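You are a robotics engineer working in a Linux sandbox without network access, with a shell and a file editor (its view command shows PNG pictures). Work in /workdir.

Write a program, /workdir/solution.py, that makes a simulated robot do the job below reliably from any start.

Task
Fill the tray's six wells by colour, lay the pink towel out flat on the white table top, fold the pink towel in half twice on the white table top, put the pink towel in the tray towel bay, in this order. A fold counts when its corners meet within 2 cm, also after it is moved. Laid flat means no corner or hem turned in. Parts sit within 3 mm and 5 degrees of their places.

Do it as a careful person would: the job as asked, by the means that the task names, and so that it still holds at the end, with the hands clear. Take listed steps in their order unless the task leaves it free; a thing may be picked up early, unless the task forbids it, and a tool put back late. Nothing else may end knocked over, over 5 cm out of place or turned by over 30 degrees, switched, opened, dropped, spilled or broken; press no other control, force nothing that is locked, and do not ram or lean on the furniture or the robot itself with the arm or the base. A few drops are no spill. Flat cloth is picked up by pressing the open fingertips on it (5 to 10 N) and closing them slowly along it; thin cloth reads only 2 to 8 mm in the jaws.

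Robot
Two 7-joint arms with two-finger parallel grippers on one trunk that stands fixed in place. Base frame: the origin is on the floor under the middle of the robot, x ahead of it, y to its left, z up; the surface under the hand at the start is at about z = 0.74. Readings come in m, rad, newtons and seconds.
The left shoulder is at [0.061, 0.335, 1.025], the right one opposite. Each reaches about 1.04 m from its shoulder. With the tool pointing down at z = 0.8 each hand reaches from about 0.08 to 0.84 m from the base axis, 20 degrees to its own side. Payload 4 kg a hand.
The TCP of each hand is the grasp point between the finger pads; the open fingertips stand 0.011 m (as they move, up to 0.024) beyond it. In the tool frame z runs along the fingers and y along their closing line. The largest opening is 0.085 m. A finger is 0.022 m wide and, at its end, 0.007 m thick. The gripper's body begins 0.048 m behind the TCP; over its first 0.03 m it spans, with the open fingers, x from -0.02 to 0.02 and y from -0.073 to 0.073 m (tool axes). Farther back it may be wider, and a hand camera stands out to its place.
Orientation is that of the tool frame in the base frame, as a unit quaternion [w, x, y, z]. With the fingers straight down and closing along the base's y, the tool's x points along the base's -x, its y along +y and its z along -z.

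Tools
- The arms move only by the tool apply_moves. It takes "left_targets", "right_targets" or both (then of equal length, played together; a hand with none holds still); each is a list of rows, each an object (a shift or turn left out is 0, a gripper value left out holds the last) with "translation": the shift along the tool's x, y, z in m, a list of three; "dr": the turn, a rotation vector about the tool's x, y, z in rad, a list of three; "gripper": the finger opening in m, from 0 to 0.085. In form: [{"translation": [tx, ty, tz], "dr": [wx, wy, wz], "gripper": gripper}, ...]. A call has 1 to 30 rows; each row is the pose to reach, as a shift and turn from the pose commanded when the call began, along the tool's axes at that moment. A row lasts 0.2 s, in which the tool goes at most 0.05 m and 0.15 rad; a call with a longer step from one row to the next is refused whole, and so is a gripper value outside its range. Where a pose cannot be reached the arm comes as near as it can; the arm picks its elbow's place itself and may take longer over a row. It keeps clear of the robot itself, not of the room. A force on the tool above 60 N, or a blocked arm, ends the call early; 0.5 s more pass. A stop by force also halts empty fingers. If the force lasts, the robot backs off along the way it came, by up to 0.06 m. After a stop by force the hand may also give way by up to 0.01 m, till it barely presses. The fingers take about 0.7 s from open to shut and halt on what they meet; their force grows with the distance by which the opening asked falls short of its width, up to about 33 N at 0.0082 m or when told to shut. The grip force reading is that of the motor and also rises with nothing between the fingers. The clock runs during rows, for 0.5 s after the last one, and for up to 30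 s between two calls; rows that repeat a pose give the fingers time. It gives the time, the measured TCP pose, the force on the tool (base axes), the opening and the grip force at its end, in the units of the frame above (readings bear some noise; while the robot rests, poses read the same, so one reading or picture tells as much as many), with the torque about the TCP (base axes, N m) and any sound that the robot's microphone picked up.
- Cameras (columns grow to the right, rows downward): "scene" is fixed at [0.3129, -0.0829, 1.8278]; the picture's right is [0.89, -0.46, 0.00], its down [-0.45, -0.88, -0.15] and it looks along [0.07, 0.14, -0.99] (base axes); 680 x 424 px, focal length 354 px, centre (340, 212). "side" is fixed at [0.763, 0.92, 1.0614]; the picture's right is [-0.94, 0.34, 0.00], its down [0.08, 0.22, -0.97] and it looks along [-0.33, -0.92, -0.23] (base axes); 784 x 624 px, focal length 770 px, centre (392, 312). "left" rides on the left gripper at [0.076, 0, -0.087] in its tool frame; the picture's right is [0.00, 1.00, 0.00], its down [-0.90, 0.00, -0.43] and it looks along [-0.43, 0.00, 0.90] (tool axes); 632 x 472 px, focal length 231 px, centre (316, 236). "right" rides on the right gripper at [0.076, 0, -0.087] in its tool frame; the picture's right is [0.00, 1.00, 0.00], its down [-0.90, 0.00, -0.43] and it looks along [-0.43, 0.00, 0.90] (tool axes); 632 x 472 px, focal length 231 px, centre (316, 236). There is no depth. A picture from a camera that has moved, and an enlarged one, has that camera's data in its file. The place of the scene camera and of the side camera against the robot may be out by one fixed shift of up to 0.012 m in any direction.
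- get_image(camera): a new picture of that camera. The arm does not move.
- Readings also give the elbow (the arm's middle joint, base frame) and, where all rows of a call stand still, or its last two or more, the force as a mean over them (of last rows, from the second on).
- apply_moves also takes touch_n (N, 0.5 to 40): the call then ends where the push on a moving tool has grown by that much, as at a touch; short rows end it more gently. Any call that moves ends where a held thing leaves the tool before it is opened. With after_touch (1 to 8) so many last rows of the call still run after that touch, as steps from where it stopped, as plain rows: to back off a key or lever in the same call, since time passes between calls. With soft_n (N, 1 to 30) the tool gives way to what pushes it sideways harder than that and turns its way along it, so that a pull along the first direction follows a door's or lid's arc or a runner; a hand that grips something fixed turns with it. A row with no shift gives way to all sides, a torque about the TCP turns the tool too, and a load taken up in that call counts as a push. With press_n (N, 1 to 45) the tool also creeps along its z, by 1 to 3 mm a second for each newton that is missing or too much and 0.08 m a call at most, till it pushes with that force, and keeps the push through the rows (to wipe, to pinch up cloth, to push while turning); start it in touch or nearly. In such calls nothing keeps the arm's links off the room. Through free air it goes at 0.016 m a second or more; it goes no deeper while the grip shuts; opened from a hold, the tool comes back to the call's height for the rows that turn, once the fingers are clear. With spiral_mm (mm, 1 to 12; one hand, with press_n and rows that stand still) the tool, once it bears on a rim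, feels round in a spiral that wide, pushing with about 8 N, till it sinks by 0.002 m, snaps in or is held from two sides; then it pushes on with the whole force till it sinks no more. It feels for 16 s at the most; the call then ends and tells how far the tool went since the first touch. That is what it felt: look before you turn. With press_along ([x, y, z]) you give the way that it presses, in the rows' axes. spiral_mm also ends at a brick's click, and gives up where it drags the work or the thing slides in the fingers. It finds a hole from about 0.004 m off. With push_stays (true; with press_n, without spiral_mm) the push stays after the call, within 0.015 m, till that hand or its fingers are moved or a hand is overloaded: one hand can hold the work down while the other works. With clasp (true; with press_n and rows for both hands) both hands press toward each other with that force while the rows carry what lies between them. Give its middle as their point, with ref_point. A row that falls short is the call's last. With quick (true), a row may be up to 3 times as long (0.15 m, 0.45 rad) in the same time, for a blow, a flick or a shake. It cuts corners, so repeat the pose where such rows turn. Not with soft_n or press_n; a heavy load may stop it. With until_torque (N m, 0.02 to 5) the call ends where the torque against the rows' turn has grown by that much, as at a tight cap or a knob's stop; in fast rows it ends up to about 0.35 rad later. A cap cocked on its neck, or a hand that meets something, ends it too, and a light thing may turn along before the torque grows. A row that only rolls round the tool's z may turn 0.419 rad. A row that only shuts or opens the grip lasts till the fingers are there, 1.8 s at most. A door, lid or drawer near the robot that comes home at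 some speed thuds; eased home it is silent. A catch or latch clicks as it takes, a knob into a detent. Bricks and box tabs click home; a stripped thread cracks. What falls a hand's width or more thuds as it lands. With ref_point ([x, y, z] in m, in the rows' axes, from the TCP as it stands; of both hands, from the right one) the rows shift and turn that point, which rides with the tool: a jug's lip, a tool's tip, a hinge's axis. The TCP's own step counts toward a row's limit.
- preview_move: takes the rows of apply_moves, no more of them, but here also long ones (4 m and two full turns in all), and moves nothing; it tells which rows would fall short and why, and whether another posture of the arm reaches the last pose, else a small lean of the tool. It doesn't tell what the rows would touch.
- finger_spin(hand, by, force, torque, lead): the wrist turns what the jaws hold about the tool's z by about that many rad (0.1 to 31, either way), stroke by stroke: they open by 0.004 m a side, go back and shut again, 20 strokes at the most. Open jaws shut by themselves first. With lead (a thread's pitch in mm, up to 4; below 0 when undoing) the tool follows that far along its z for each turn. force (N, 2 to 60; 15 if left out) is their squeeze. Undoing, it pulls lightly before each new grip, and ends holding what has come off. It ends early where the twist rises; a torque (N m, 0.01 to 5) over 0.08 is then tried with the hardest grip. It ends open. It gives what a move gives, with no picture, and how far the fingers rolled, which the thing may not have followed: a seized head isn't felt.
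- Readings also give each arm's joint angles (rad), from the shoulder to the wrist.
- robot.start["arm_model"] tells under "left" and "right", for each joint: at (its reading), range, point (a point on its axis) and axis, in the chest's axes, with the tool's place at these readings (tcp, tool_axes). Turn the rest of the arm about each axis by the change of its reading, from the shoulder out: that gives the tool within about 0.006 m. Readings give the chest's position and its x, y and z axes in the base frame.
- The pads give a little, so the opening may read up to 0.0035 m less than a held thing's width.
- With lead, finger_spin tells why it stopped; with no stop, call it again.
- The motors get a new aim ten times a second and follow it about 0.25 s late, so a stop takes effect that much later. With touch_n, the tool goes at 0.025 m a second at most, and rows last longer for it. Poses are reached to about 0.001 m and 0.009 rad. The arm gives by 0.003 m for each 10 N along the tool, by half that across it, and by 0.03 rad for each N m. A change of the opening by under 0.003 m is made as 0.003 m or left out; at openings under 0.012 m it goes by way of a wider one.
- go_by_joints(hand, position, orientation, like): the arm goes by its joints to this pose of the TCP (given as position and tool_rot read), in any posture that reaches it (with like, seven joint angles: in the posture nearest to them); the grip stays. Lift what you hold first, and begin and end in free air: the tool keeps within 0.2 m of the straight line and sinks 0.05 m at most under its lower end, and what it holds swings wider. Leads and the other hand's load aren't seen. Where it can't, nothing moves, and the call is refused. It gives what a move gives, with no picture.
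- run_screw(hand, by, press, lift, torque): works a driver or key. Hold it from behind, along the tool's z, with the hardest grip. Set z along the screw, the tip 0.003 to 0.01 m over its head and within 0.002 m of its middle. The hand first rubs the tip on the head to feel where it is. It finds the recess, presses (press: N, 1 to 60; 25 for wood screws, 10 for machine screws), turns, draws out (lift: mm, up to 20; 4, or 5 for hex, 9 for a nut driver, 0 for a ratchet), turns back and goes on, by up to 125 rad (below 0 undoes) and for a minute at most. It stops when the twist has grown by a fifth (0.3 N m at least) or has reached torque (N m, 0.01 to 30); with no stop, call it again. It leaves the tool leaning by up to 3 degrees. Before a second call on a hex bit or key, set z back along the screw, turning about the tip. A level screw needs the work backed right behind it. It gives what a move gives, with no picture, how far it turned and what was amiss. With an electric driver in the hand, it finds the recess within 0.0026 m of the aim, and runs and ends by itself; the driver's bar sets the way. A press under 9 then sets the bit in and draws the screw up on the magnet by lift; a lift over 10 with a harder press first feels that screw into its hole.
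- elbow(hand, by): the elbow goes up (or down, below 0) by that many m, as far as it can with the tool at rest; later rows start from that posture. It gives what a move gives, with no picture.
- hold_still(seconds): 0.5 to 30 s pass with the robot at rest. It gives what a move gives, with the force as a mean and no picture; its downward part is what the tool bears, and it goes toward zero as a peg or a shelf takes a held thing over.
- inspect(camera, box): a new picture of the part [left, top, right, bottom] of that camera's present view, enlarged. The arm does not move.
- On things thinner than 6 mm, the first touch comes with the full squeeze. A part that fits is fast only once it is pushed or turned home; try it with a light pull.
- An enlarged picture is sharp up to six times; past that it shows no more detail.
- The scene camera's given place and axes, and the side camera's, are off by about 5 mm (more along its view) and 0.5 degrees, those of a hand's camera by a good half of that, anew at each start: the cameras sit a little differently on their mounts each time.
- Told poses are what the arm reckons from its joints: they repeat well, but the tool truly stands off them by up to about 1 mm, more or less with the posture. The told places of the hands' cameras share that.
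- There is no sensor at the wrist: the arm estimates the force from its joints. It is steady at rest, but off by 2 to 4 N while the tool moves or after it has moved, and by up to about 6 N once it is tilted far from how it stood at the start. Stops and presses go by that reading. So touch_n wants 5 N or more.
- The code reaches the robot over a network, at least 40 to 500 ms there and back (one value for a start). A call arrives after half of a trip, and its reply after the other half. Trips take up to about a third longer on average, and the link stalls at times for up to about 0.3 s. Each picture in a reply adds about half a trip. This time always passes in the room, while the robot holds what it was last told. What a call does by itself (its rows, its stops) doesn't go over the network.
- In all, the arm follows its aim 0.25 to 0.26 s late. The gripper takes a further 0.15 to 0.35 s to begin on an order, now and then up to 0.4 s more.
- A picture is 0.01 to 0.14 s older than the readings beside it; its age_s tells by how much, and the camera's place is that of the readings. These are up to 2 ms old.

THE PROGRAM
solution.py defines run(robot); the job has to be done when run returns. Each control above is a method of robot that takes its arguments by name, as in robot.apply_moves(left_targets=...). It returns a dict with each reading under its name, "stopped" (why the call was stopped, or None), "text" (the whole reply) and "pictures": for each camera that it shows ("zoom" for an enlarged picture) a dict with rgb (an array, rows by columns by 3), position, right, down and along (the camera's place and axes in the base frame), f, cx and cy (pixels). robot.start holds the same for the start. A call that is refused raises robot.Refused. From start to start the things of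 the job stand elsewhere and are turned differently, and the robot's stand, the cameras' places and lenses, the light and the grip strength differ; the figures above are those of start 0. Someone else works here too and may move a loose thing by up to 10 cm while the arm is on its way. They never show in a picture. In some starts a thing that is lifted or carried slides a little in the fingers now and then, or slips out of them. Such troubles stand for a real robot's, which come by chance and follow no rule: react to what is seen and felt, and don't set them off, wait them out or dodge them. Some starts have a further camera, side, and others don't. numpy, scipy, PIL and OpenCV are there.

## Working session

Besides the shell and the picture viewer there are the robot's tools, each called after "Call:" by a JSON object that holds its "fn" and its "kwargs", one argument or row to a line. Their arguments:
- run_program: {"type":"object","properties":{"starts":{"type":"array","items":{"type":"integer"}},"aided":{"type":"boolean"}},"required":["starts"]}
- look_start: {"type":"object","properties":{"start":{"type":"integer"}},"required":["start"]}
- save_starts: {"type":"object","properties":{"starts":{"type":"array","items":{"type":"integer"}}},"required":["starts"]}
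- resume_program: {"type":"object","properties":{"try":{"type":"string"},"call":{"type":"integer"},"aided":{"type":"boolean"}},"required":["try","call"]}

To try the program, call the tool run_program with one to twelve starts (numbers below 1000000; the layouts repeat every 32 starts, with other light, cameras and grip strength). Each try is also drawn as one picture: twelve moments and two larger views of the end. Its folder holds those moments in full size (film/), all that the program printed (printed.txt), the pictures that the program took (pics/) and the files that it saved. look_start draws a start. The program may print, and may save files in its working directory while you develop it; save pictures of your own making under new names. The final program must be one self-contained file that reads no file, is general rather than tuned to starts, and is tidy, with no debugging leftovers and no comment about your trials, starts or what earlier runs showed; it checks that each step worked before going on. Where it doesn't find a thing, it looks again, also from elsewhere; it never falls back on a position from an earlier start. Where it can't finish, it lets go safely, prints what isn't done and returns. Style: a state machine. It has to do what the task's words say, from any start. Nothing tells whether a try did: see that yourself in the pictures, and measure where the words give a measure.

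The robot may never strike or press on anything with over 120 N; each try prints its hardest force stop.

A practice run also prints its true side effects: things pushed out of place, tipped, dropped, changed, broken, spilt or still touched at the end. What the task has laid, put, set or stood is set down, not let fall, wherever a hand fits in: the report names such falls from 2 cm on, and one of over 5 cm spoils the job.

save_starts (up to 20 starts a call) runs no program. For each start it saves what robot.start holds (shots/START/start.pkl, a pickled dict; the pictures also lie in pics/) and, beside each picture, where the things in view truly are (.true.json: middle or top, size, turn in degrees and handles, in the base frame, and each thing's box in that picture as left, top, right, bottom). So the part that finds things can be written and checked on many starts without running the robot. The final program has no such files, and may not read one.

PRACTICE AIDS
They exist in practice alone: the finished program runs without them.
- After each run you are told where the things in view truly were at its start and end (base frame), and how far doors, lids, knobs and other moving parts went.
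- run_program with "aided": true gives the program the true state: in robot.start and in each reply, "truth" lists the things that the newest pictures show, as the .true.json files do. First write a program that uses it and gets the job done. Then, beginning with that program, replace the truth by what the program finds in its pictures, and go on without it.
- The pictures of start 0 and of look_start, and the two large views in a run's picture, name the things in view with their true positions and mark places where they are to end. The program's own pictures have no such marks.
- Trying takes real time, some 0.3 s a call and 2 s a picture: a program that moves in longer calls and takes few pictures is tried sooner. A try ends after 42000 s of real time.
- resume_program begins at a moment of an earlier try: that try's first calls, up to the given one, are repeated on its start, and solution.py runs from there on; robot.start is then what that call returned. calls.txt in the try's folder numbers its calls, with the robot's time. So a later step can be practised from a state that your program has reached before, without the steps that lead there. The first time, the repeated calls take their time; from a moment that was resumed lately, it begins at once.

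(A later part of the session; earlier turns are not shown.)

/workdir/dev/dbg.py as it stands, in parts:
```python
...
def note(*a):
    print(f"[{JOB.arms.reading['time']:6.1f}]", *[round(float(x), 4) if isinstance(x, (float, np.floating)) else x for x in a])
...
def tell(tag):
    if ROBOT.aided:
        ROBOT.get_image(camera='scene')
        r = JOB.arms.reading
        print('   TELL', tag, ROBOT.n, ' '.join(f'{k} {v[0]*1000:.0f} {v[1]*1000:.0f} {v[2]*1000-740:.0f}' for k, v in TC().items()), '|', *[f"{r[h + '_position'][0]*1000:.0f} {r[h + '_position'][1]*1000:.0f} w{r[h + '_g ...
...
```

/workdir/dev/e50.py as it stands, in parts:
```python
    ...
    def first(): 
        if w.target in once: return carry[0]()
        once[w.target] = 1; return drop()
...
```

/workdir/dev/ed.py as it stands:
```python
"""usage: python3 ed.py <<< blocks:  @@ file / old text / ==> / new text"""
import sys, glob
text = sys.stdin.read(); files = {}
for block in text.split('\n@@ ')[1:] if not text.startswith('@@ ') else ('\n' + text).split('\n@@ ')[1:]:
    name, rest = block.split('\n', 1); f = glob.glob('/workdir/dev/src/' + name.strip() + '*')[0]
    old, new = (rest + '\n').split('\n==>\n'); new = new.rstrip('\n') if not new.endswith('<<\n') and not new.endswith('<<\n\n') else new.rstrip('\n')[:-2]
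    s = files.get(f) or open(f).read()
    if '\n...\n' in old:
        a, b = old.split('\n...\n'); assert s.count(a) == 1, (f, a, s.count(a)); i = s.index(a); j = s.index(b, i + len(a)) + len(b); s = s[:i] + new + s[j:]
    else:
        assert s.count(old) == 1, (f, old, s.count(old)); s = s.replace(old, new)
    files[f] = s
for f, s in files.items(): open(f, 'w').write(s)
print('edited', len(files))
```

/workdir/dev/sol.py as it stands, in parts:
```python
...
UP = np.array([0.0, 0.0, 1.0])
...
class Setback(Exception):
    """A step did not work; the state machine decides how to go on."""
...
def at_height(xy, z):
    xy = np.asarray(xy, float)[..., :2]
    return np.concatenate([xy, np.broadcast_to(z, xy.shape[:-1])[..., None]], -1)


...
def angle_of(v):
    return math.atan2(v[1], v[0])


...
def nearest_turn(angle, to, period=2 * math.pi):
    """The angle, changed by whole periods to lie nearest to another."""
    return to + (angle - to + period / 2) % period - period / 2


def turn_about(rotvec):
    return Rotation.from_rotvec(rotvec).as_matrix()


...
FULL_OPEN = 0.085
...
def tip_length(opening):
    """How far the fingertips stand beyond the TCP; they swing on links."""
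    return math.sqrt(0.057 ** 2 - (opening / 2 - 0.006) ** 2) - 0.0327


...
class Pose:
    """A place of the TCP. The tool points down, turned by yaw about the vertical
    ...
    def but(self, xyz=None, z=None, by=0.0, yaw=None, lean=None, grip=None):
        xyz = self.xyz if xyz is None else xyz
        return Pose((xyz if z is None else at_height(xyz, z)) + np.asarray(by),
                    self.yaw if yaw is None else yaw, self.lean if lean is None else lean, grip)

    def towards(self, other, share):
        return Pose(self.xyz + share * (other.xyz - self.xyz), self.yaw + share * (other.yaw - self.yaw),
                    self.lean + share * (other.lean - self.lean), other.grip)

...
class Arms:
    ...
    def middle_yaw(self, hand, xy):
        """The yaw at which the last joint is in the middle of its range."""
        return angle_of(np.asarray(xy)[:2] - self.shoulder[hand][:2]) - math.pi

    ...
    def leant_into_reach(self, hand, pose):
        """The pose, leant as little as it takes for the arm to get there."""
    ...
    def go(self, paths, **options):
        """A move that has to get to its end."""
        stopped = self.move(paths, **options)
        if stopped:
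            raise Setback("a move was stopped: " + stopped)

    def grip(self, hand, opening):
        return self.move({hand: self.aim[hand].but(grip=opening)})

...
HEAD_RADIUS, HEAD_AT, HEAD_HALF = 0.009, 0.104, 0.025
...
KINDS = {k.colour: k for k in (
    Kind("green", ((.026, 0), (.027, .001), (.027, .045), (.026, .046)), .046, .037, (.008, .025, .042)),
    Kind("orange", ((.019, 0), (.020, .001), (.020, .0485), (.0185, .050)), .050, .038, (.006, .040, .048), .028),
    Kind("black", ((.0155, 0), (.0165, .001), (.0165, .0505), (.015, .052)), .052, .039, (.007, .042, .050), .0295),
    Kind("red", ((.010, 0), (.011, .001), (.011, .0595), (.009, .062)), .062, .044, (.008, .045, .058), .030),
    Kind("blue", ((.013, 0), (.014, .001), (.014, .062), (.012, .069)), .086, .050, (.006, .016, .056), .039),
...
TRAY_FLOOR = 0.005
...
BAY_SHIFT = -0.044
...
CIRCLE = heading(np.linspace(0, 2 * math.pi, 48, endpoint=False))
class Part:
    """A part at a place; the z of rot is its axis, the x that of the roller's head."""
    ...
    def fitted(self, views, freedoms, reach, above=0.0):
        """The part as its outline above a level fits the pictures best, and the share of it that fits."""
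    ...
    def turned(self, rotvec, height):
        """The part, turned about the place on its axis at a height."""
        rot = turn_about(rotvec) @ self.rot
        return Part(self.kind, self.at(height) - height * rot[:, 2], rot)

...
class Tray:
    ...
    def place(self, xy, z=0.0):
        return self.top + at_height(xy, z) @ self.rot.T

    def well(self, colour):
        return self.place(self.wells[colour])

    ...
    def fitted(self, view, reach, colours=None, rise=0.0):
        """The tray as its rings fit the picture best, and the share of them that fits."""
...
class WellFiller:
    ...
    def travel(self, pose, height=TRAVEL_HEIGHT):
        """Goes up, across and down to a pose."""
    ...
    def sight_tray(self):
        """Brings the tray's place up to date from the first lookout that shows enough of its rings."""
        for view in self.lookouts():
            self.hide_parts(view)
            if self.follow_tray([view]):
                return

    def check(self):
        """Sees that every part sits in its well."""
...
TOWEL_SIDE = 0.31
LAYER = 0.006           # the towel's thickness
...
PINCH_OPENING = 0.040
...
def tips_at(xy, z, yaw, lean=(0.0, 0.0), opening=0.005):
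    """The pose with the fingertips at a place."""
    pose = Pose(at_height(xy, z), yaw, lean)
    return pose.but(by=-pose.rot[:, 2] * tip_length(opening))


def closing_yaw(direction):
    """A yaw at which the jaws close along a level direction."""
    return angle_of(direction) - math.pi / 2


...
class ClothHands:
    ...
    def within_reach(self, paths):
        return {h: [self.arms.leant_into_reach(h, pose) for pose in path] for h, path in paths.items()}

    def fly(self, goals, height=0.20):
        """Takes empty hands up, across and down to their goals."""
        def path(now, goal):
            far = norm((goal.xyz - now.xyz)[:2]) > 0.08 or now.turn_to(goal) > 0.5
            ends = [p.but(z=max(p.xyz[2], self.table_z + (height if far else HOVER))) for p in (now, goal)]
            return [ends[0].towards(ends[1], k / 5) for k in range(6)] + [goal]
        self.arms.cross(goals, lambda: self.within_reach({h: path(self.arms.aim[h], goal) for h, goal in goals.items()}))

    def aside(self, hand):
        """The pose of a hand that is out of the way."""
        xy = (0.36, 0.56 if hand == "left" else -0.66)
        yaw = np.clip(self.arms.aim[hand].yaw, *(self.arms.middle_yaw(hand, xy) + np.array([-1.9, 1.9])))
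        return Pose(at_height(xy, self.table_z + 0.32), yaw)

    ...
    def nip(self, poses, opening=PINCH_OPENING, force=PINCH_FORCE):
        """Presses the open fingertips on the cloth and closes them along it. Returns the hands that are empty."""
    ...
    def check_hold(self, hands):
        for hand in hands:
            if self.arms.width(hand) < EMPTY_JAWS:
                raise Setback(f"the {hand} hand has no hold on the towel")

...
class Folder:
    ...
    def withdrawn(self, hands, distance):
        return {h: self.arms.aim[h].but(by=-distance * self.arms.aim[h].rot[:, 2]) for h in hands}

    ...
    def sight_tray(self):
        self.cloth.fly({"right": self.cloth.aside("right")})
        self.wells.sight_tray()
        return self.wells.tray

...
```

```bash
cd /workdir/dev; cat src/40*
```

```text
# ------------------------------------------------------------------ filling the wells

PAD_DEPTH = 0.012       # from the fingertips to the middle of the hold
APPROACH_GAP = 0.014    # how much wider than a part the jaws are as they come down
RELEASE_GAP = 0.007
SQUEEZES = (0.004, 0.0075)      # by how much the jaws are told to close past a part, first and if that is weak
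FIRM_GRIP = 15.0
TILTS = (0.0, -0.15, 0.15, -0.3, 0.3, -0.42)
TRAVEL_HEIGHT = 0.165   # of the TCP over the table; the fingers clear every part


def hold_pose(kind, foot, yaw, tilt):
    """The pose that holds a standing part, tilted about the jaws' closing line."""
    pose = Pose(foot, yaw, tilt * heading(yaw))
    return pose.but(by=UP * kind.grip_at - pose.rot[:, 2] * (tip_length(kind.grip_width) - PAD_DEPTH))


def risk(clearance):
    return 30 * np.exp(-np.minimum(clearance, 0.03) / 0.002)


class Holds:
    """The reachable poses that hold a part at a place, and what each of them risks."""

    def __init__(self, arms, hand, part, gap, others, clutter, any_spin=True):
        kind = part.kind
        middle = arms.middle_yaw(hand, part.foot)
        first, count = (0.0, 24) if any_spin else (angle_of(part.rot[:, 0]), 2)
        yaws = [nearest_turn(first + 2 * math.pi * k / count, middle) for k in range(count)]
        options = [(tilt, hold_pose(kind, part.foot, yaw, tilt)) for yaw in yaws for tilt in TILTS]
        options = [(tilt, pose) for tilt, pose in options
                   if arms.reaches(hand, pose) and arms.reaches(hand, pose.but(by=UP * 0.06))]
        self.tilts = np.array([tilt for tilt, _ in options])
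        self.poses = [pose for _, pose in options]

        def clearances(points):
            points = points[norm((points - part.foot)[:, :2]) < 0.14]
            return np.array([pose.clearance(kind.grip_width + gap, points).min(initial=1.0) for pose in self.poses])
        self.own_cost = (np.abs(self.tilts) + 0.1 * np.array([pose.yaw - middle for pose in self.poses]) ** 2
                         + 0.1 * risk(clearances(clutter)))
        self.risks = {colour: risk(clearances(points)) for colour, points in others.items()}

    def best(self, present, tilt):
        """The cost and the pose of the best hold at a tilt, among the parts that are present."""
        costs = self.own_cost + sum(self.risks[colour] for colour in present if colour in self.risks)
        costs = np.where(self.tilts == tilt, costs, 1e6)
        return (costs.min(), self.poses[costs.argmin()]) if self.poses else (1e6, None)


class WellFiller:
    """The states that bring the parts to their wells."""

    def __init__(self, arms, eyes):
        self.arms, self.eyes = arms, eyes
        self.hand = "left"
        self.tray = None
        self.loose = {}             # the parts on the table, by colour
        self.seated = {}            # the turn of each part that is in its well
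        self.clutter = np.zeros((0, 3))
        self.target = None          # the colour in work
        self.take_at = self.set_at = self.tilt = None
        self.held = None            # the part in the hand, in the tool's frame
        self.insertions = 0         # tried since the part was taken

    # -- looking

    def in_well(self, colour):
        return Part(KINDS[colour], self.tray.seat(colour), self.seated.get(colour, np.eye(3)))

    def lookouts(self):
        """Views of the table from one place after another."""
        for x, y, lean in ((0.42, 0.22, 0.0), (0.66, 0.25, 0.3), (0.50, 0.45, 0.1), (0.52, 0.0, 0.2)):
            yaw = nearest_turn(math.pi, self.arms.middle_yaw(self.hand, (x, y)))
            pose = Pose((x, y, self.eyes.table_z + 0.33), yaw, (lean, 0.0))
            self.travel(self.arms.leant_into_reach(self.hand, pose))
            yield self.eyes.look(self.hand)

    def travel(self, pose, height=TRAVEL_HEIGHT):
        """Goes up, across and down to a pose."""
        arms, hand, level = self.arms, self.hand, self.eyes.table_z + height

        def path():
            ends = [arms.leant_into_reach(hand, p.but(z=level)) if p.xyz[2] < level else p for p in (arms.aim[hand], pose)]
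            across = [arms.leant_into_reach(hand, ends[0].towards(ends[1], k / 6)) for k in range(1, 6)]
            far = norm(pose.xyz - arms.aim[hand].xyz) > 0.1
            return {hand: [ends[0].but(), *(across if far else []), ends[1], pose]}
        arms.cross([hand], path)

    def places_near(self, middle, reach, step=0.004):
        feet = at_height(grid(middle[:2] - reach, middle[:2] + reach, step).reshape(-1, 2), self.eyes.table_z)
        return feet[~self.tray.covers(feet)]

    def locate_tray(self):
        """Finds the tray, and learns from its rings how the hand's camera sits."""
        views = []
        for view in self.lookouts():
            views.append(view)
            tray = find_tray(views, self.eyes.table_z)
            if tray:
                break
        else:
            raise Setback("the tray is not in sight")
        middle = tray.rings().mean(0)
        views = []
        for turn in (-1.6, 0.0, 1.6):
            pose = Pose(at_height(middle, self.eyes.table_z + TRAVEL_HEIGHT), self.arms.middle_yaw(self.hand, middle) + turn)
            self.travel(self.arms.leant_into_reach(self.hand, pose.but(by=-0.025 * pose.rot[:, 0])))
            views.append(self.eyes.close_up(self.eyes.look(self.hand), self.hand, tray.rings(), margin=25))
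        mount, tray, misfit = calibrate(views, tray)
        if misfit > 0.0003:
            raise Setback("the views of the rings do not agree")
        self.eyes.mount[self.hand], self.tray = mount, tray
        note('mount', mount * 1000, misfit, tray.top, 'cam-tcp', (views[-1].told_place - self.arms.pose(self.hand).xyz - self.arms.pose(self.hand).rot @ [.0763, 0, -.087]) * 1000)
        return "survey"

    def follow_tray(self, views):
        """Brings the tray's place up to date; says whether it was seen."""
        for view in views:
            for guess in (self.tray, find_tray([view], self.eyes.table_z, self.tray.wells)):
                if guess:
                    tray, share = guess.followed(view)
                    if share > 0.5:
                        self.tray = tray
                        return True
        return False

    def survey(self):
        """Finds the parts that are not yet in their wells."""
        views = []
        wanted = [colour for colour in KINDS if colour not in self.seated]
        for view in self.lookouts():
            views.append(view)
            if len(views) > 1:
                self.follow_tray(views)
                for seen in views:
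                    self.hide_wells(seen)
                feet = self.places_near(np.array([0.6, 0.15]), np.array([0.38, 0.45]))
                found = {colour: find_standing(views, KINDS[colour], feet) for colour in wanted}
                self.loose = {colour: part for colour, part in found.items() if part}
                if len(self.loose) == len(wanted):
                    break
        note('found', {c: terr(p) for c, p in self.loose.items()})
        self.map_clutter(views)
        return "choose"

    def map_clutter(self, views):
        """Notes where the towel and the wooden things are, to keep the fingers off them."""
        places = grid((0.2, -0.3), (0.98, 0.6), 0.006).reshape(-1, 2)
        for part in self.loose.values():
            places = places[norm(places - part.foot[:2]) > part.kind.radius + 0.006]
        table_z = self.eyes.table_z
        self.clutter = np.vstack([at_height(places[plan_map(views, colour, places, table_z + seen_at) > 0.7], table_z + top)
                                  for colour, seen_at, top in (("wood", 0.024, 0.024), ("pink", 0.015, 0.04))])

    # -- planning

    def holds(self, colour):
        """The holds on a part where it stands and in its well."""
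        loose = {c: part.surface() for c, part in self.loose.items() if c != colour}
        seats = {c: self.in_well(c).surface() for c in KINDS if c != colour}
        nothing = np.zeros((0, 3))
        part = self.loose[colour]
        return (Holds(self.arms, self.hand, part, APPROACH_GAP, loose,
                      np.vstack([self.clutter, *(seats[c] for c in self.seated)]), not part.kind.has_head),
                Holds(self.arms, self.hand, self.in_well(colour), RELEASE_GAP, seats,
                      np.vstack([nothing, *loose.values()])))

    @staticmethod
    def best_transfer(holds, loose, seated):
        """The cost of the best way to move a part, the poses that take and set it, and their tilt."""
        ways = [(holds[0].best(loose, tilt), holds[1].best(seated, tilt), tilt) for tilt in TILTS]
        take, put, tilt = min(ways, key=lambda way: way[0][0] + way[1][0])
        return take[0] + put[0], take[1], put[1], tilt

    def choose(self):
        """Picks the part to go on with, from the order that leaves the fingers most room."""
        if len(self.seated) == len(KINDS):
            return "check wells"
        if not self.loose:
            self.target = next(colour for colour in KINDS if colour not in self.seated)
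            return "search"
        holds = {colour: self.holds(colour) for colour in self.loose}

        @functools.cache
        def best_order(left):
            if not left:
                return 0.0, None
            seated = set(KINDS) - left - (set(KINDS) - set(self.loose) - set(self.seated))
            return min((self.best_transfer(holds[c], left, seated)[0] + best_order(left - {c})[0]
                        + 0.01 * len(left) * KINDS[c].height, c) for c in left)
        self.target = best_order(frozenset(self.loose))[1]
        self.plan(holds[self.target])
        return "approach"

    def plan(self, holds):
        cost, self.take_at, self.set_at, self.tilt = self.best_transfer(holds, self.loose, self.seated)
        if cost >= 1e6:
            raise Setback(f"the {self.target} part is out of reach")

    # -- moving a part

    def sight_target(self, reach):
        """Finds the target anew, in an enlarged picture. Returns the whole view and how far it has moved."""
        before = self.loose[self.target]
        whole = self.eyes.look(self.hand)
        self.hide_wells(whole)
        part = find_standing([whole], before.kind, self.places_near(before.foot, reach, 0.003))
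        if part is None:
            raise Setback(f"the {self.target} part is no longer where it was")
        view = self.eyes.close_up(whole, self.hand, np.vstack(part.pieces()))
        sight = at_height(unit((part.foot - view.place)[:2]), 0.0)
        part, share = part.best_fitted(view, shifts(LEVEL, 0.005) + turns([UP], 0.3 * part.kind.has_head),
                                       np.outer([0, -0.007, 0.007], sight))
        if share < 0.3:
            raise Setback(f"the {self.target} part's outline is not clear")
        note('sight', self.target, part.foot, share, terr(part))
        self.loose[self.target] = part
        return whole, norm(part.foot - before.foot)

    def approach(self):
        """Goes over the target and takes a closer look at it and at its neighbours."""
        kind = KINDS[self.target]
        height = max(TRAVEL_HEIGHT, kind.height + 0.07)
        over = self.take_at.but(z=self.eyes.table_z + height, grip=kind.grip_width + APPROACH_GAP)
        self.travel(self.arms.leant_into_reach(self.hand, over))
        whole, moved = self.sight_target(0.13)
        for colour, part in self.loose.items():
            if colour != self.target and norm(part.foot - self.loose[self.target].foot) < 0.16:
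                self.loose[colour] = find_standing([whole], part.kind, self.places_near(part.foot, 0.12)) or part
        self.plan(self.holds(self.target))
        return "approach" if moved > 0.03 else "grasp"

    def grasp(self):
        """Comes down round the target, closes on it and notes how it sits in the hand."""
        arms, hand, kind = self.arms, self.hand, KINDS[self.target]
        above = UP * (kind.height - kind.grip_at + PAD_DEPTH + 0.018)
        self.travel(self.take_at.but(by=above), max(TRAVEL_HEIGHT, kind.height + 0.07))
        if self.sight_target(0.03)[1] > 0.008:
            return "approach"
        part = self.loose[self.target]
        yaw = nearest_turn(angle_of(part.rot[:, 0]), self.take_at.yaw, math.pi) if kind.has_head else self.take_at.yaw
        pose = hold_pose(kind, part.foot, yaw, self.tilt)
        arms.go({hand: pose.but(by=above - UP * 0.008)})
        arms.go({hand: pose}, touch_n=7)
        self.close_on(kind.grip_width)
        pose = arms.pose(hand)
        self.held = Part(kind, (part.foot - pose.xyz) @ pose.rot * [1, 0, 1], pose.rot.T @ part.rot)
        self.insertions = 0
        del self.loose[self.target]
        return "carry"

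    def close_on(self, width):
        """Closes the jaws on a part of a known width till the grip is firm."""
        for squeeze in SQUEEZES:
            self.arms.grip(self.hand, width - squeeze)
            note('grip', self.arms.width(self.hand) - width, self.arms.reading[self.hand + "_grasp_force"])
            if self.arms.reading[self.hand + "_grasp_force"] > FIRM_GRIP:
                break
        if not self.has_part() or self.arms.width(self.hand) > width + 0.004:
            raise Setback(f"the jaws missed the {self.target} part")

    def has_part(self):
        return self.arms.width(self.hand) > self.arms.opening[self.hand] + 0.0012

    def carried(self, pose):
        return Part(self.held.kind, pose.xyz + pose.rot @ self.held.foot, pose.rot @ self.held.rot)

    def upright_at(self, foot):
        """The pose that holds the carried part upright with its foot at a place."""
        rot = raising(self.carried(self.set_at).rot[:, 2]) @ self.set_at.rot
        return Pose.of(foot - rot @ self.held.foot, rot, self.set_at.yaw)

    def headroom(self, start, end):
        """The height over the table at which a carried part's foot clears what is on its way."""
        way = np.linspace(start[:2], end[:2], 20)
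        parts = [*self.loose.values(), *map(self.in_well, self.seated)]
        tops = [p.at(p.kind.height)[2] - self.eyes.table_z for p in parts if norm(way - p.foot[:2]).min() < 0.12]
        return max([0.065, *tops]) + 0.02

    def carry(self):
        """Takes the part to a place just beyond its well, from which the camera sees both apart."""
        part, well = self.carried(self.arms.pose(self.hand)), self.tray.well(self.target)
        beyond = well[:2] + (1.7 * part.kind.radius + 0.003) * heading(self.set_at.yaw)
        pose = self.upright_at(at_height(beyond, self.eyes.table_z + self.headroom(part.foot, well)))
        self.travel(self.arms.leant_into_reach(self.hand, pose), pose.xyz[2] - self.eyes.table_z)
        if self.sight_well() > 0.015:
            seats = {c: self.in_well(c).surface() for c in self.seated}
            holds = Holds(self.arms, self.hand, self.in_well(self.target), RELEASE_GAP, seats, np.zeros((0, 3)))
            self.set_at = holds.best(self.seated, self.tilt)[1] or self.set_at
            return "carry"
        return "insert"

    def sight_well(self):
        """Measures the part in the hand and the tray in one picture. Returns how far the well has moved."""
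        if not self.has_part():
            raise Setback(f"the {self.target} part has slipped out")
        pose, before = self.arms.pose(self.hand), self.tray.well(self.target)
        part = self.carried(pose)
        whole = self.eyes.look(self.hand)
        self.hide_parts(whole, part)
        if not self.follow_tray([whole]):
            raise Setback("the tray is no longer where it was")
        view = self.eyes.close_up(whole, self.hand, np.vstack([*part.pieces(), self.tray.ring(self.target, 0.012)]))
        across, closing, pivot = at_height(heading(pose.yaw), 0.0), pose.rot[:, 1], part.rot[:, 2] * part.kind.grip_at
        freedoms = (shifts([across], 0.003) + shifts([closing], 0.0015) + shifts([UP], 0.0005)
                    + turns([closing], 0.06, pivot) + turns([across], 0.04 if part.kind.has_head else 0.005, pivot))
        swings = np.outer([0, -0.07, 0.07] if part.kind.has_head else [0], across)
        fitted, share = part.best_fitted(view, freedoms, np.outer([0, -0.007, 0.007], across), swings)
        note('held', self.target, (fitted.foot - part.foot) * 1000, 'share', share, 'tilt', math.degrees(fitted.tilt), terr(fitted))
        if share > 0.25:
            part = fitted
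            self.held = Part(part.kind, (part.foot - pose.xyz) @ pose.rot, pose.rot.T @ part.rot)
        self.hide_parts(view, part)
        tray, share = self.tray.fitted(view, 0.003)
        if share > 0.4:
            self.tray = tray
        return norm(self.tray.well(self.target) - before)

    def hide_parts(self, view, *more):
        for part in (*map(self.in_well, self.seated), *more):
            view.hide(part.pieces() + part.cap(), 2)

    def hide_wells(self, view):
        view.hide([self.tray.ring(colour, 0.003) for colour in KINDS])
        self.hide_parts(view)

    def insert(self):
        """Lowers the part into its well, feeling for the floor. A touch on the rim tells anew how
        far the foot stands out of the jaws."""
        arms, hand = self.arms, self.hand
        well, seat = self.tray.well(self.target), self.tray.seat(self.target)
        over = self.upright_at(at_height(well, self.carried(arms.aim[hand]).foot[2]))
        arms.go({hand: [arms.leant_into_reach(hand, over), self.upright_at(well + UP * 0.022)]}, speed=0.15, rest=1)
        touched = arms.move({hand: self.upright_at(seat - UP * 0.008)}, touch_n=7)
        if not self.has_part():
            raise Setback(f"the {self.target} part has slipped out")
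        pose = arms.pose(hand)
        rise = self.carried(pose).foot[2] - well[2]
        note('rise', rise * 1000, touched and touched[:60], terr(self.carried(pose)))
        if rise < -0.008:
            return "release"
        self.held.foot += pose.rot.T @ UP * (-0.0005 - rise)
        self.insertions += 1
        if self.insertions == 4:
            raise Setback(f"the {self.target} part does not go into its well")
        return "carry"

    def release(self):
        """Lets go of the part on the floor of its well and withdraws."""
        arms, hand, colour = self.arms, self.hand, self.target
        spin = angle_of(self.carried(arms.pose(hand)).rot[:, 0])
        arms.grip(hand, KINDS[colour].grip_width + RELEASE_GAP)
        self.held = None
        self.seated[colour] = turn_about(UP * spin)
        arms.go({hand: arms.aim[hand].but(by=UP * 0.06)}, speed=0.15)
        return "choose"

    # -- checking

    def well_views(self):
        """Enlarged pictures of the row of wells from three sides."""
        views = []
        for turn in (-1.3, 0.0, 1.3):
            middle = self.tray.rings().mean(0)
            pose = Pose(at_height(middle, self.eyes.table_z + 0.22), self.arms.middle_yaw(self.hand, middle) + turn)
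            self.travel(self.arms.leant_into_reach(self.hand, pose.but(by=0.04 * pose.rot[:, 0])))
            points = np.vstack([piece for colour in KINDS for piece in self.in_well(colour).pieces()])
            views.append(self.eyes.close_up(self.eyes.look(self.hand), self.hand, points))
        return views

    def sits(self, colour, views):
        """Whether the views show a part upright on the floor of its well. Notes it as seated or not."""
        kind, seat = KINDS[colour], self.tray.seat(colour)
        self.seated.pop(colour, None)
        views = [view.without([piece for other in map(self.in_well, self.seated) for piece in other.pieces() + other.cap()
                               if norm(other.foot - view.place) < norm(seat - view.place) + 0.005]) for view in views]
        freedoms = shifts(LEVEL, 0.001) + shifts([UP], 0.003) + turns(LEVEL, 0.03) + turns([UP], 0.3 * kind.has_head)
        guesses = [Part(kind, foot, turn_about(UP * spin)) for foot in (seat, self.tray.well(colour))
                   for spin in (np.arange(8) * math.pi / 8 if kind.has_head else [0.0])]
        part, share = max((guess.fitted(views, freedoms, 0.004, above=self.tray.top[2] + 0.004) for guess in guesses),
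                          key=lambda fit: fit[1])
        note('sits', colour, share, (part.foot - seat) * 1000, math.degrees(part.tilt))
        in_place = (np.abs(part.foot - seat) < [0.003, 0.003, 0.006]).all() and part.tilt < 0.07
        if in_place and share > (0.5 if kind.flat_top else 0.3):
            self.seated[colour] = turn_about(UP * angle_of(part.rot[:, 0]))
        return colour in self.seated

    def sight_tray(self):
        """Brings the tray's place up to date from the first lookout that shows enough of its rings."""
        for view in self.lookouts():
            self.hide_parts(view)
            if self.follow_tray([view]):
                return

    def check(self):
        """Sees that every part sits in its well."""
        self.sight_tray()
        views = self.well_views()
        stash('wells', views=views, tray=self.tray, seated=self.seated)
        for self.target in KINDS:
            if not self.sits(self.target, views):
                raise Setback(f"the {self.target} part does not sit in its well")
        return "find room"
```

```bash
cd /workdir/dev; sed -n 1,150p src/30*; grep -n "def search" -A42 src/45*; cat t30.py | head -40
```

```text
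# ------------------------------------------------------------------ the parts and the tray

@dataclass(frozen=True)
class Kind:
    """A part's shape: radii at heights above its foot, as far as it has its colour."""
    colour: str
    profile: tuple
    height: float
    grip_at: float      # height of the place that is taken between the pads
    plain_at: tuple     # heights without a label
    label_at: float = None

    @property
    def radius(self):
        return max(r for r, _ in self.profile)

    @property
    def has_head(self):
        return self.colour == "purple"

    @property
    def flat_top(self):
        return self.profile[-1][1] == self.height

    @property
    def grip_width(self):
        return 2 * (HEAD_RADIUS if self.has_head else self.radius)


HEAD_RADIUS, HEAD_AT, HEAD_HALF = 0.009, 0.104, 0.025
HEAD_PROFILE = ((0.005, -0.018), (0.009, -0.014), (0.009, 0.014), (0.005, 0.018))
KINDS = {k.colour: k for k in (
    Kind("green", ((.026, 0), (.027, .001), (.027, .045), (.026, .046)), .046, .037, (.008, .025, .042)),
    Kind("orange", ((.019, 0), (.020, .001), (.020, .0485), (.0185, .050)), .050, .038, (.006, .040, .048), .028),
    Kind("black", ((.0155, 0), (.0165, .001), (.0165, .0505), (.015, .052)), .052, .039, (.007, .042, .050), .0295),
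    Kind("red", ((.010, 0), (.011, .001), (.011, .0595), (.009, .062)), .062, .044, (.008, .045, .058), .030),
    Kind("blue", ((.013, 0), (.014, .001), (.014, .062), (.012, .069)), .086, .050, (.006, .016, .056), .039),
    Kind("purple", ((.005, 0), (.006, .001), (.006, .088)), .113, .091, (.030, .050, .070, .104)))}

TRAY_HEIGHT = 0.024
TRAY_FLOOR = 0.005
RING_WIDTH = 0.006
TRAY_HALF = np.array([0.109, 0.152])    # along the row of wells, and from the bay to the wells
BAY_SHIFT = -0.044
BAY_HALF = 0.101
CIRCLE = heading(np.linspace(0, 2 * math.pi, 48, endpoint=False))


class Part:
    """A part at a place; the z of rot is its axis, the x that of the roller's head."""

    def __init__(self, kind, foot, rot=np.eye(3)):
        self.kind, self.foot, self.rot = kind, np.array(foot, float), rot

    def at(self, height):
        return self.foot + height * self.rot[:, 2]

    @property
    def tilt(self):
        return math.acos(np.clip(self.rot[2, 2], -1, 1))

    def unlike(self, other):
        """Whether another part of this kind is turned so that its outline is clearly another."""
        alike = np.diag(self.rot.T @ other.rot)
        return (min(alike[2], abs(alike[0])) if self.kind.has_head else abs(alike[2])) < 0.95

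    def pieces(self):
        pieces = [np.vstack([at_height(CIRCLE * r, z) for r, z in self.kind.profile])]
        if self.kind.has_head:
            head = np.vstack([at_height(CIRCLE * r, x) for r, x in HEAD_PROFILE])
            pieces.append(head[:, [2, 0, 1]] + UP * HEAD_AT)
        return [self.foot + p @ self.rot.T for p in pieces]

    def cap(self):
        """The piece that stands on the coloured body, if there is one."""
        radius, body_top = self.kind.profile[-1]
        if self.kind.has_head or self.kind.flat_top:
            return []
        return [self.foot + np.vstack([at_height(CIRCLE * radius, z) for z in (body_top, self.kind.height)]) @ self.rot.T]

    def surface(self):
        """Points all over the part and under its overhang, for keeping clear of it."""
        kind = self.kind
        heights = np.linspace(0, kind.height, round(kind.height / 0.008))
        points = [at_height(CIRCLE[::3] * kind.radius, z) for z in heights]
        if kind.has_head:
            points += [at_height(CIRCLE[::12] * HEAD_RADIUS, x)[:, [2, 0, 1]] + UP * z
                       for x in np.linspace(-HEAD_HALF, HEAD_HALF, 7) for z in (HEAD_AT, 0.08, 0.055)]
        return self.foot + np.vstack(points) @ self.rot.T

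    def fitted(self, views, freedoms, reach, above=0.0):
        """The part as its outline above a level fits the pictures best, and the share of it that fits."""
        def outline(view, foot, rot):
            part = Part(self.kind, foot, rot)
            points, normals = silhouette(view, part.pieces(), part.cap())
            return [(self.kind.colour, points[points[:, 2] > above], normals[points[:, 2] > above])]
        foot, rot, share = fit_outline(views, outline, self.foot, self.rot, freedoms, reach)
        return Part(self.kind, foot, rot), share

    def turned(self, rotvec, height):
        """The part, turned about the place on its axis at a height."""
        rot = turn_about(rotvec) @ self.rot
        return Part(self.kind, self.at(height) - height * rot[:, 2], rot)

    def best_fitted(self, view, freedoms, offsets, swings=np.zeros((1, 3))):
        """The best of several fits that begin at offsets from here, and swung about the place of the grip."""
        fits = [Part(self.kind, self.foot + offset, self.rot).turned(swing, self.kind.grip_at).fitted([view], freedoms, 0.005)
                for offset in offsets for swing in swings]
        return max(fits, key=lambda fit: fit[1] - 8 * norm(fit[0].foot - self.foot))

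    def overlap(self, view):
        """How well the part's outline and its colour cover each other near it, 0 to 1."""
        drawn = view.covered_by(self.pieces())
        rim = max(2, round(0.006 * view.f / norm(self.foot - view.place)))
        around = (cv2.dilate(drawn, np.ones((2 * rim + 1,) * 2)) > drawn) & (view.hidden == 0)
        drawn = drawn > view.covered_by(self.cap())
        inside = drawn & (view.hidden == 0)
        mask = view.mask(self.kind.colour)
        return max(0.0, (mask[inside].sum() - mask[around].sum()) / max(inside.sum(), 0.5 * drawn.sum(), 1))


def standing_scores(view, kind, feet):
    """For each foot, how much the view looks as if the part stood there (NaN if hidden).
    The top counts most, since a glossy side seen from above mirrors the table."""
    mask = view.mask(kind.colour)
    facing = at_height(unit((view.place - feet)[:, :2]), 0.0)[:, None]
    aside = at_height(left_of(facing), 0.0)

    def ring(degrees, radius, heights):
        turn = heading(np.radians(degrees))
        around = feet[:, None] + radius * (turn[:, :1] * facing + turn[:, 1:] * aside)
        return view.project(np.concatenate([around + UP * z for z in heights], 1))
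    inner = [ring([-40, 0, 40], 0.8 * kind.radius, kind.plain_at)]
    outer = [ring([-90, 90], kind.radius + 0.007, kind.plain_at[:3])]
    if kind.flat_top:
        inner.append(ring(range(0, 360, 20), kind.radius - 0.003, [kind.height]))
        outer.append(ring(range(105, 256, 30), kind.radius + 0.005, [kind.height]))
    inner, outer = np.concatenate(inner, 1), np.concatenate(outer, 1)
    scores = view.sample(mask, inner).mean(1) - view.sample(mask, outer).mean(1)
    return np.where(view.sees(inner).mean(1) > 0.8, scores, np.nan)


def find_standing(views, kind, feet):
    """The standing part among the given feet that the views agree on best, or None."""
    scores = np.array([standing_scores(v, kind, feet) for v in views])
    agreed = np.nansum(scores, 0) / (np.isfinite(scores).sum(0) + 0.3)
    best = agreed.argmax()
    if agreed[best] < 0.25:
        return None
44:    def search(self):
45-        """Looks for the target in its well, then all over the table and the tray."""
46-        wells, colour = self.wells, self.wells.target
47-        wells.loose.pop(colour, None)
48-        views = list(wells.lookouts())
49-        wells.follow_tray(views)
50-        wells.map_clutter(views)
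51-        if wells.sits(colour, wells.well_views()):
52-            return "choose"
53-        part = self.part = self.find(KINDS[colour], views)
54-        note('astray', part.foot, math.degrees(part.tilt), terr(part))
55-        if part.tilt > 0.1 or wells.tray.covers(part.foot):
56-            return "pick up"
57-        wells.loose[colour] = Part(part.kind, at_height(part.foot, self.eyes.table_z), raising(part.rot[:, 2]) @ part.rot)
58-        return "choose"
59-
60-    def find(self, kind, views):
61-        """Takes a close look from three sides at each place that shows a part's colour."""
62-        eyes, tray = self.eyes, self.wells.tray
63-        ring = tray.ring(kind.colour, 0.002)
64-        places = grid(tray.top[:2] - [0.12, 0.68], tray.top[:2] + [0.55, 0.17], 0.004)
65-        for place in likely_places([screened(view, ring) for view in views], kind, places, eyes.table_z):
66-            close = []
67-            for pose in eyes.facing(place[:2], 0.29, 0.4 * heading(np.radians([0, 120, 240]))):
68-                with contextlib.suppress(Setback):
69-                    self.wells.travel(pose)
70-                box = place + 0.07 * np.vstack([np.eye(3), -np.eye(3)])
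71-                close.append(screened(eyes.close_up(eyes.look(self.hand), self.hand, box, margin=0), ring))
72-            stash('near', views=close, colour=kind.colour, at=place)
73-            part = find_anyhow(close, kind, place, tray)
74-            if part:
75-                return part
76-        raise Setback(f"the {kind.colour} part is not in sight")
77-
78-    def posed(self, xyz, rot):
79-        """The pose at a place if the arm gets there and above it, else None."""
80-        pose = Pose.of(xyz, rot, self.arms.middle_yaw(self.hand, xyz - WRIST_TO_TCP * rot[:, 2]))
81-        inward = pose.lean @ unit((self.arms.shoulder[self.hand] - xyz)[:2])
82-        reached = all(self.arms.reaches(self.hand, pose.but(by=UP * up)) for up in (0.0, 0.08))
83-        return pose if reached and inward < 0.5 else None
84-
85-    def risk_at(self, middle):
86-        """A function that tells what a pose near a place risks with the ground and with the other things."""
# wells views with model overlay: t30.py colour run:k ...
from off import *
rows=[]; colour=sys.argv[1]
for a in sys.argv[2:]:
    run,k=a.split(':'); f=glob.glob('../runs/'+run+'/k%s_wells.pkl'%k)[0]; d=load(f)
    tray=Tray(**d['tray']); kind=KINDS[colour]; seat=tray.seat(colour)
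    t=[v for k,v in d['truth'].items() if k.startswith(colour)][0]
    freedoms = shifts(LEVEL, 0.001) + shifts([UP], 0.003) + turns(LEVEL, 0.03) + turns([UP], 0.3 * kind.has_head)
    fits=[Part(kind, seat, turn_about(UP * s)).fitted(d['views'],freedoms,0.004,above=tray.top[2]+0.004) for s in (np.arange(8)*math.pi/8 if kind.has_head else [0])]
    part,share=max(fits,key=lambda f:f[1]); print(a,share,(part.foot-seat)*1000,t['centre']-seat)
    row=[]
    for v in d['views']:
        c=v.project(part.at(kind.height*0.6)); S=3
        x0,y0=(c-[90,90]).astype(int)
        im=cv2.warpAffine(np.ascontiguousarray(v.raw[...,::-1]),np.float32([[S,0,-S*x0+1],[0,S,-S*y0+1]]),(540,540))
        im=np.clip(im*1.4,0,255).astype(np.uint8)
        pts,nrm=silhouette(v,part.pieces(),part.cap()); keep=pts[:,2]>tray.top[2]+0.004
        px=v.project(pts[keep]); off,found,seen=v.edges(colour,px,nrm[keep],3)
        for p,o,fd in zip(px,off,found): cv2.circle(im,tuple(((p-[x0,y0])*S).astype(int)),2,(0,255,0) if fd and abs(o)<1.5 else (0,255,255) if fd else (0,0,255),-1)
        row.append(im)
    rows.append(row)
sheet(rows)
```

```bash
cd /workdir/dev; cp -r src src_ctx13; python3 ed.py <<'EOF'
@@ 70
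STACK_INSET, STACK_OPENING, STACK_FORCE = 0.055, 0.072, 14.0        # the pinch on four layers
==>
STACK_GAP, STACK_SIDE_INSET, STACK_OPENING, STACK_LEAN, STACK_FORCE = 0.010, 0.070, 0.072, 0.24, 14.0
@@ 70
STOW = ((0.086, -0.040, 0.192, 0.0), (0.086, -0.040, 0.13, 0.0), (0.066, -0.026, 0.096, -0.15), (0.032, -0.005, 0.068, -0.3),
...
STOW_AIM = np.array([-0.004, BAY_SHIFT + 0.018])
==>
LIFT = ((0.035, 0.05, 0.25), (0.08, 0.11, 0.25), (0.13, 0.19, 0.25))
STOW = ((0.105, 0.19, 0.9), (0.110, 0.135, 0.9), (0.122, 0.108, 0.9), (0.100, 0.078, 0.9), (0.076, 0.052, 0.9),
        (0.060, 0.032, 0.7), (0.050, 0.022, 0.3))
@@ 70
ONE_LAYER, TWO_LAYERS, FOUR_LAYERS = 0.0049, 0.0075, 0.0140         # bounds of the jaws' readings
==>
ONE_LAYER, TWO_LAYERS, FOUR_LAYERS = 0.0049, 0.0075, 0.0080         # bounds of the jaws' readings
@@ 70
    def stow(self):
...
        return "check bay"
==>
    def take_packet(self, hem):
        """The right hand sets one finger on the table before the four hems and the other on the packet,
        and closes. Returns its yaw, or None if it has let go again because the hold is poor."""
        cloth, arms = self.cloth, self.arms
        outline = cloth.latest.outline - hem
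        lane = outline[np.abs(outline @ self.to_far) < 0.015]
        outermost = (np.vstack([self.stack - hem, lane]) @ self.to_left).min()
        note('outermost', (lane @ self.to_left).min() * 1000, ((self.stack - hem) @ self.to_left).min() * 1000)
        middle = hem + (outermost - STACK_GAP + STACK_OPENING / 2) * self.to_left
        yaw = nearest_turn(closing_yaw(self.to_left), arms.middle_yaw("right", (hem + self.wells.tray.top[:2]) / 2), math.pi)
        pose = tips_at(middle, self.table_z + 2 * LAYER, yaw, STACK_LEAN * self.to_left, STACK_OPENING)
        cloth.fly({"left": cloth.aside("left")})
        cloth.nip({"right": arms.leant_into_reach("right", pose)}, STACK_OPENING, STACK_FORCE)
        tell('pinched3')
        if arms.width("right") > FOUR_LAYERS:
            return yaw
        self.release_packet(self.to_left)
        return None

    def release_packet(self, along):
        arms = self.arms
        arms.go({"right": arms.aim["right"].but(by=at_height(-0.010 * along, 0.006), grip=FULL_OPEN)})
        arms.go(self.cloth.within_reach({"right": [self.withdrawn(["right"], 0.04)["right"], arms.aim["right"].but(by=UP * 0.10)]}))

    def stow(self):
        """Lifts the packet by its hems and draws it down into the bay, rolled end first."""
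        cloth, arms, tray = self.cloth, self.arms, self.sight_tray()
        hem = self.stack[[0, 1, 2, -1]].mean(0) - STACK_SIDE_INSET * self.to_far
        body = TOWEL_SIDE / 4 * self.to_left + (STACK_SIDE_INSET - TOWEL_SIDE / 4) * self.to_far
        turn = nearest_turn(angle_of(tray.rot[:2, 1]) - angle_of(self.to_left), 0)
        rot = turn_about(UP * turn)[:2, :2]
        along, end = rot @ self.to_left, tray.place([0.0, BAY_SHIFT])[:2] - rot @ body
        yaw = self.take_packet(hem)
        if yaw is None:
            return "check second fold"
        lift = [tips_at(hem + on * self.to_left, self.table_z + up, yaw, lean * self.to_left) for on, up, lean in LIFT]
        lay = [tips_at(end + on * along, self.table_z + TRAY_FLOOR + up, yaw + turn, lean * along) for on, up, lean in STOW]
        arms.go(cloth.within_reach({"right": lift + [lift[-1].towards(lay[0], k / 4) for k in range(1, 5)]}), speed=0.18, rest=2)
        cloth.check_hold(["right"])
        tell('carried')
        arms.go(cloth.within_reach({"right": lay[1:]}), speed=0.1)
        tell('held3')
        self.release_packet(along)
        tell('stowed')
        self.stack = end + (self.stack - hem) @ rot.T
        self.to_left, self.to_far = along, rot @ self.to_far
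        cloth.towel_at = end + rot @ body
        return "check bay"
@@ 70
            raise Setback("the towel's corners no longer meet")
==>
            raise Setback("the towel's corners no longer meet")
        self.stowed = True
@@ 70
        tray = self.sight_tray()
        relief = self.cloth.relief()
==>
        self.stowed = False
        tray = self.sight_tray()
        relief = self.cloth.relief()
@@ 70
        self.stack = None               # the packet's corners: the lower two, the top one, and others that show
==>
        self.stack = None               # the packet's corners: the lower two, the top one, and others that show
        self.stowed = False
@@ 60
    def unpinch(self, hand, opening, shift, force):
...
    def let_go(self, hands, opening=PINCH_OPENING):
==>
    def let_go(self, hands, opening=PINCH_OPENING):
@@ 90
            "check wells": (0, wells.check, "search"),
==>
            "check wells": (0, self.check_wells, "search"),
            "straighten": (0, rescuer.straighten, "search"),
@@ 90
    def check_all(self):
==>
    def check_wells(self):
        """Goes on with the towel where it was left, once every part sits in its well."""
        self.wells.check()
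        return "check bay" if self.folder.stowed else "find room"

    def check_all(self):
@@ 90
TIME_LIMIT = 7500.0
==>
TIME_LIMIT = 9000.0
@@ 40
                raise Setback(f"the {self.target} part does not sit in its well")
        return "find room"
==>
                raise Setback(f"the {self.target} part does not sit in its well")
@@ 40
        guesses = [Part(kind, foot, turn_about(UP * spin)) for foot in (seat, self.tray.well(colour))
...
        return colour in self.seated
==>
        spins = np.arange(8) * math.pi / 8 if kind.has_head else [0.0]
        guesses = [Part(kind, foot, turn_about(UP * spin)) for foot in (seat, self.tray.well(colour)) for spin in spins]
        if kind.has_head:
            guesses += [guess.turned(lean, 0.008) for guess in guesses[:8] for lean in at_height(LEAN_IN_WELL * CIRCLE[::6], 0.0)]
        part, share = max((guess.fitted(views, freedoms, 0.004, above=self.tray.top[2] + 0.004) for guess in guesses),
                          key=lambda fit: fit[1])
        note('sits', colour, share, (part.foot - seat) * 1000, math.degrees(part.tilt))
        in_well = share > 0.3 and (np.abs(part.foot - seat) < [0.003, 0.003, 0.006]).all()
        self.leaning = part if in_well and kind.has_head and part.tilt >= UPRIGHT else None
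        if in_well and part.tilt < UPRIGHT:
            self.seated[colour] = turn_about(UP * angle_of(part.rot[:, 0]))
        return colour in self.seated
@@ 40
        self.insertions = 0         # tried since the part was taken
==>
        self.insertions = 0         # tried since the part was taken
        self.leaning = None         # the roller, if it was seen to lean in its well
@@ 40
TRAVEL_HEIGHT = 0.165   # of the TCP over the table; the fingers clear every part
==>
TRAVEL_HEIGHT = 0.165   # of the TCP over the table; the fingers clear every part
UPRIGHT = 0.06          # the largest tilt of a seated part
LEAN_IN_WELL = 0.095    # the tilt at which the top-heavy roller can come to rest in its well
@@ 45
            return "choose"
        part = self.part = self.find(KINDS[colour], views)
==>
            return "choose"
        self.straightenings += 1
        if wells.leaning and self.straightenings % 3:
            return "straighten"
        part = self.part = self.find(KINDS[colour], views)
@@ 45
    def find(self, kind, views):
==>
    def straighten(self):
        """Narrows the jaws round the leaning roller's head, across and along it, till it stands."""
        arms, hand, roller = self.arms, self.hand, self.wells.leaning
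        seat = self.wells.tray.seat(roller.kind.colour)
        for turn, width in ((0.0, 2 * HEAD_RADIUS), (math.pi / 2, 2 * HEAD_HALF)):
            yaw = nearest_turn(angle_of(roller.rot[:, 0]) + turn, arms.middle_yaw(hand, seat), math.pi)
            pose = Pose(seat + UP * (HEAD_AT - 0.009 + tip_length(width)), yaw)
            over = pose.but(by=UP * 0.04, grip=width + 0.032)
            self.wells.travel(over)
            arms.go({hand: pose}, touch_n=7)
            arms.go({hand: [pose.but(grip=width + gap) for gap in (0.02, 0.012, 0.007, 0.003)]}, rest=2)
            arms.grip(hand, over.grip)
            arms.go({hand: over})
        return "search"

    def find(self, kind, views):
EOF
sed -n 28,44p src/45*; cat r1.py; cat off.py | head -30; cat t31.py
```

```text
edited 5
                        + abs(share - 0.62))
                yield from holds(poor, 2 * kind.radius, part.at(share * kind.profile[-1][1]), across,
                                 turn_about(across * slant) @ -axis, depth)
        if kind.height + APPROACH_GAP < FULL_OPEN:
            for aside in (-0.006, 0.0, 0.006):
                yield from holds(3.5 + 50 * abs(aside), kind.height, part.at(kind.height / 2) + aside * level, axis, across, 0.005)


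class Rescuer:
    """The states that find a part which is not where it should be, and stand it on the table again."""

    def __init__(self, wells):
        self.wells, self.arms, self.eyes, self.hand = wells, wells.arms, wells.eyes, wells.hand
        self.part = None
        self.chance = np.random.default_rng(0)

    def search(self):
def run(robot):
    global JOB, ROBOT
    ROBOT = Spy(robot)
    JOB = Job(ROBOT)
    JOB.run()
    print('calls', ROBOT.n)
import pickle, glob, sys
import sol
from sol import *
sol.note = lambda *a: None
def view_of(p):
    v = View(p, p['white']); v.raw = p['rgb']; v.hidden = np.unpackbits(p['hidden'])[:v.height * v.width].reshape(v.height, v.width) * np.uint8(255); return v
def load(f):
    d = pickle.load(open(f, 'rb')); d['views'] = [view_of(p) for p in d['views']]; return d
def draw(d, r=None, size=420, label=''):
    r = r or Relief(d['views'], d['low'], d['high'], 0.74)
    places = grid(r.middle - 0.25, r.middle + 0.25, 0.5 / size)[:size, :size]
    v = d['views'][0]
    rgb = v.sample(v.rgb, v.project(at_height(places, 0.746)))[..., ::-1]
    rgb = np.clip(rgb * 190 / v.white[::-1], 0, 255).astype(np.uint8)
    col = cv2.applyColorMap(np.clip(r.value(r.height, places) / 0.045 * 255, 0, 255).astype(np.uint8), cv2.COLORMAP_TURBO)
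    col[~r.value(r.covered, places)] = 255
    rgb, col = (np.ascontiguousarray(x[::-1, ::-1]) for x in (rgb, col))
    def px(xy): q = (r.middle + 0.25 - np.asarray(xy)[:2]) * size / 0.5; return int(q[1]), int(q[0])
    for p in r.outline[r.is_hem]: cv2.circle(rgb, px(p), 1, (255, 0, 0), -1)
    for c in r.corners: cv2.circle(rgb, px(c.xy), 7, (0, 255, 255), 2)
    pairs = r.hem_pairs()
    if pairs: cv2.line(rgb, px(pairs[0][0].xy), px(pairs[0][1].xy), (0, 0, 0), 2)
    t = d['truth'].get('pink towel')
    if t:
        for k, c in enumerate(t['own_corners']):
            for im in (rgb, col): cv2.circle(im, px(c), 3, (0, 160, 0), -1)
        label += ' %d%%' % (100 * t['lies_open'])
    cv2.putText(rgb, label + (' FLAT' if r.lies_flat(0) else ''), (4, 14), 0, .5, (0, 0, 0), 1)
    return rgb, col
def sheet(rows, out='/workdir/dev/m1.png'):
import pickle,glob,sys,re,numpy as np
import __main__
for run in sorted(glob.glob('../runs/'+sys.argv[1])):
    last=None; out=''
    fs=sorted(glob.glob(run+'/k*.pkl'),key=lambda f:int(re.search(r'/k(\d+)_',f)[1]))
    for f in fs:
        d=pickle.load(open(f,'rb')); T=d['truth']
        if 'purple face roller' not in T or 'facial tray' not in T: continue
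        t=T['purple face roller']; off=(np.array(t['centre'])-T['facial tray']['centre']-[.022,.076,0])[:2]*1000
        if abs(off).max()>30: continue
        cur=np.r_[off,t['tilt'] or 0]
        if last is None or abs(cur-last).max()>0.9: out+=' | %s c%d (%.1f,%.1f) t%s'%(f.split('/')[-1][1:-4],d['call'],*off,t['tilt']); last=cur
    print(run[-2:],out)
```

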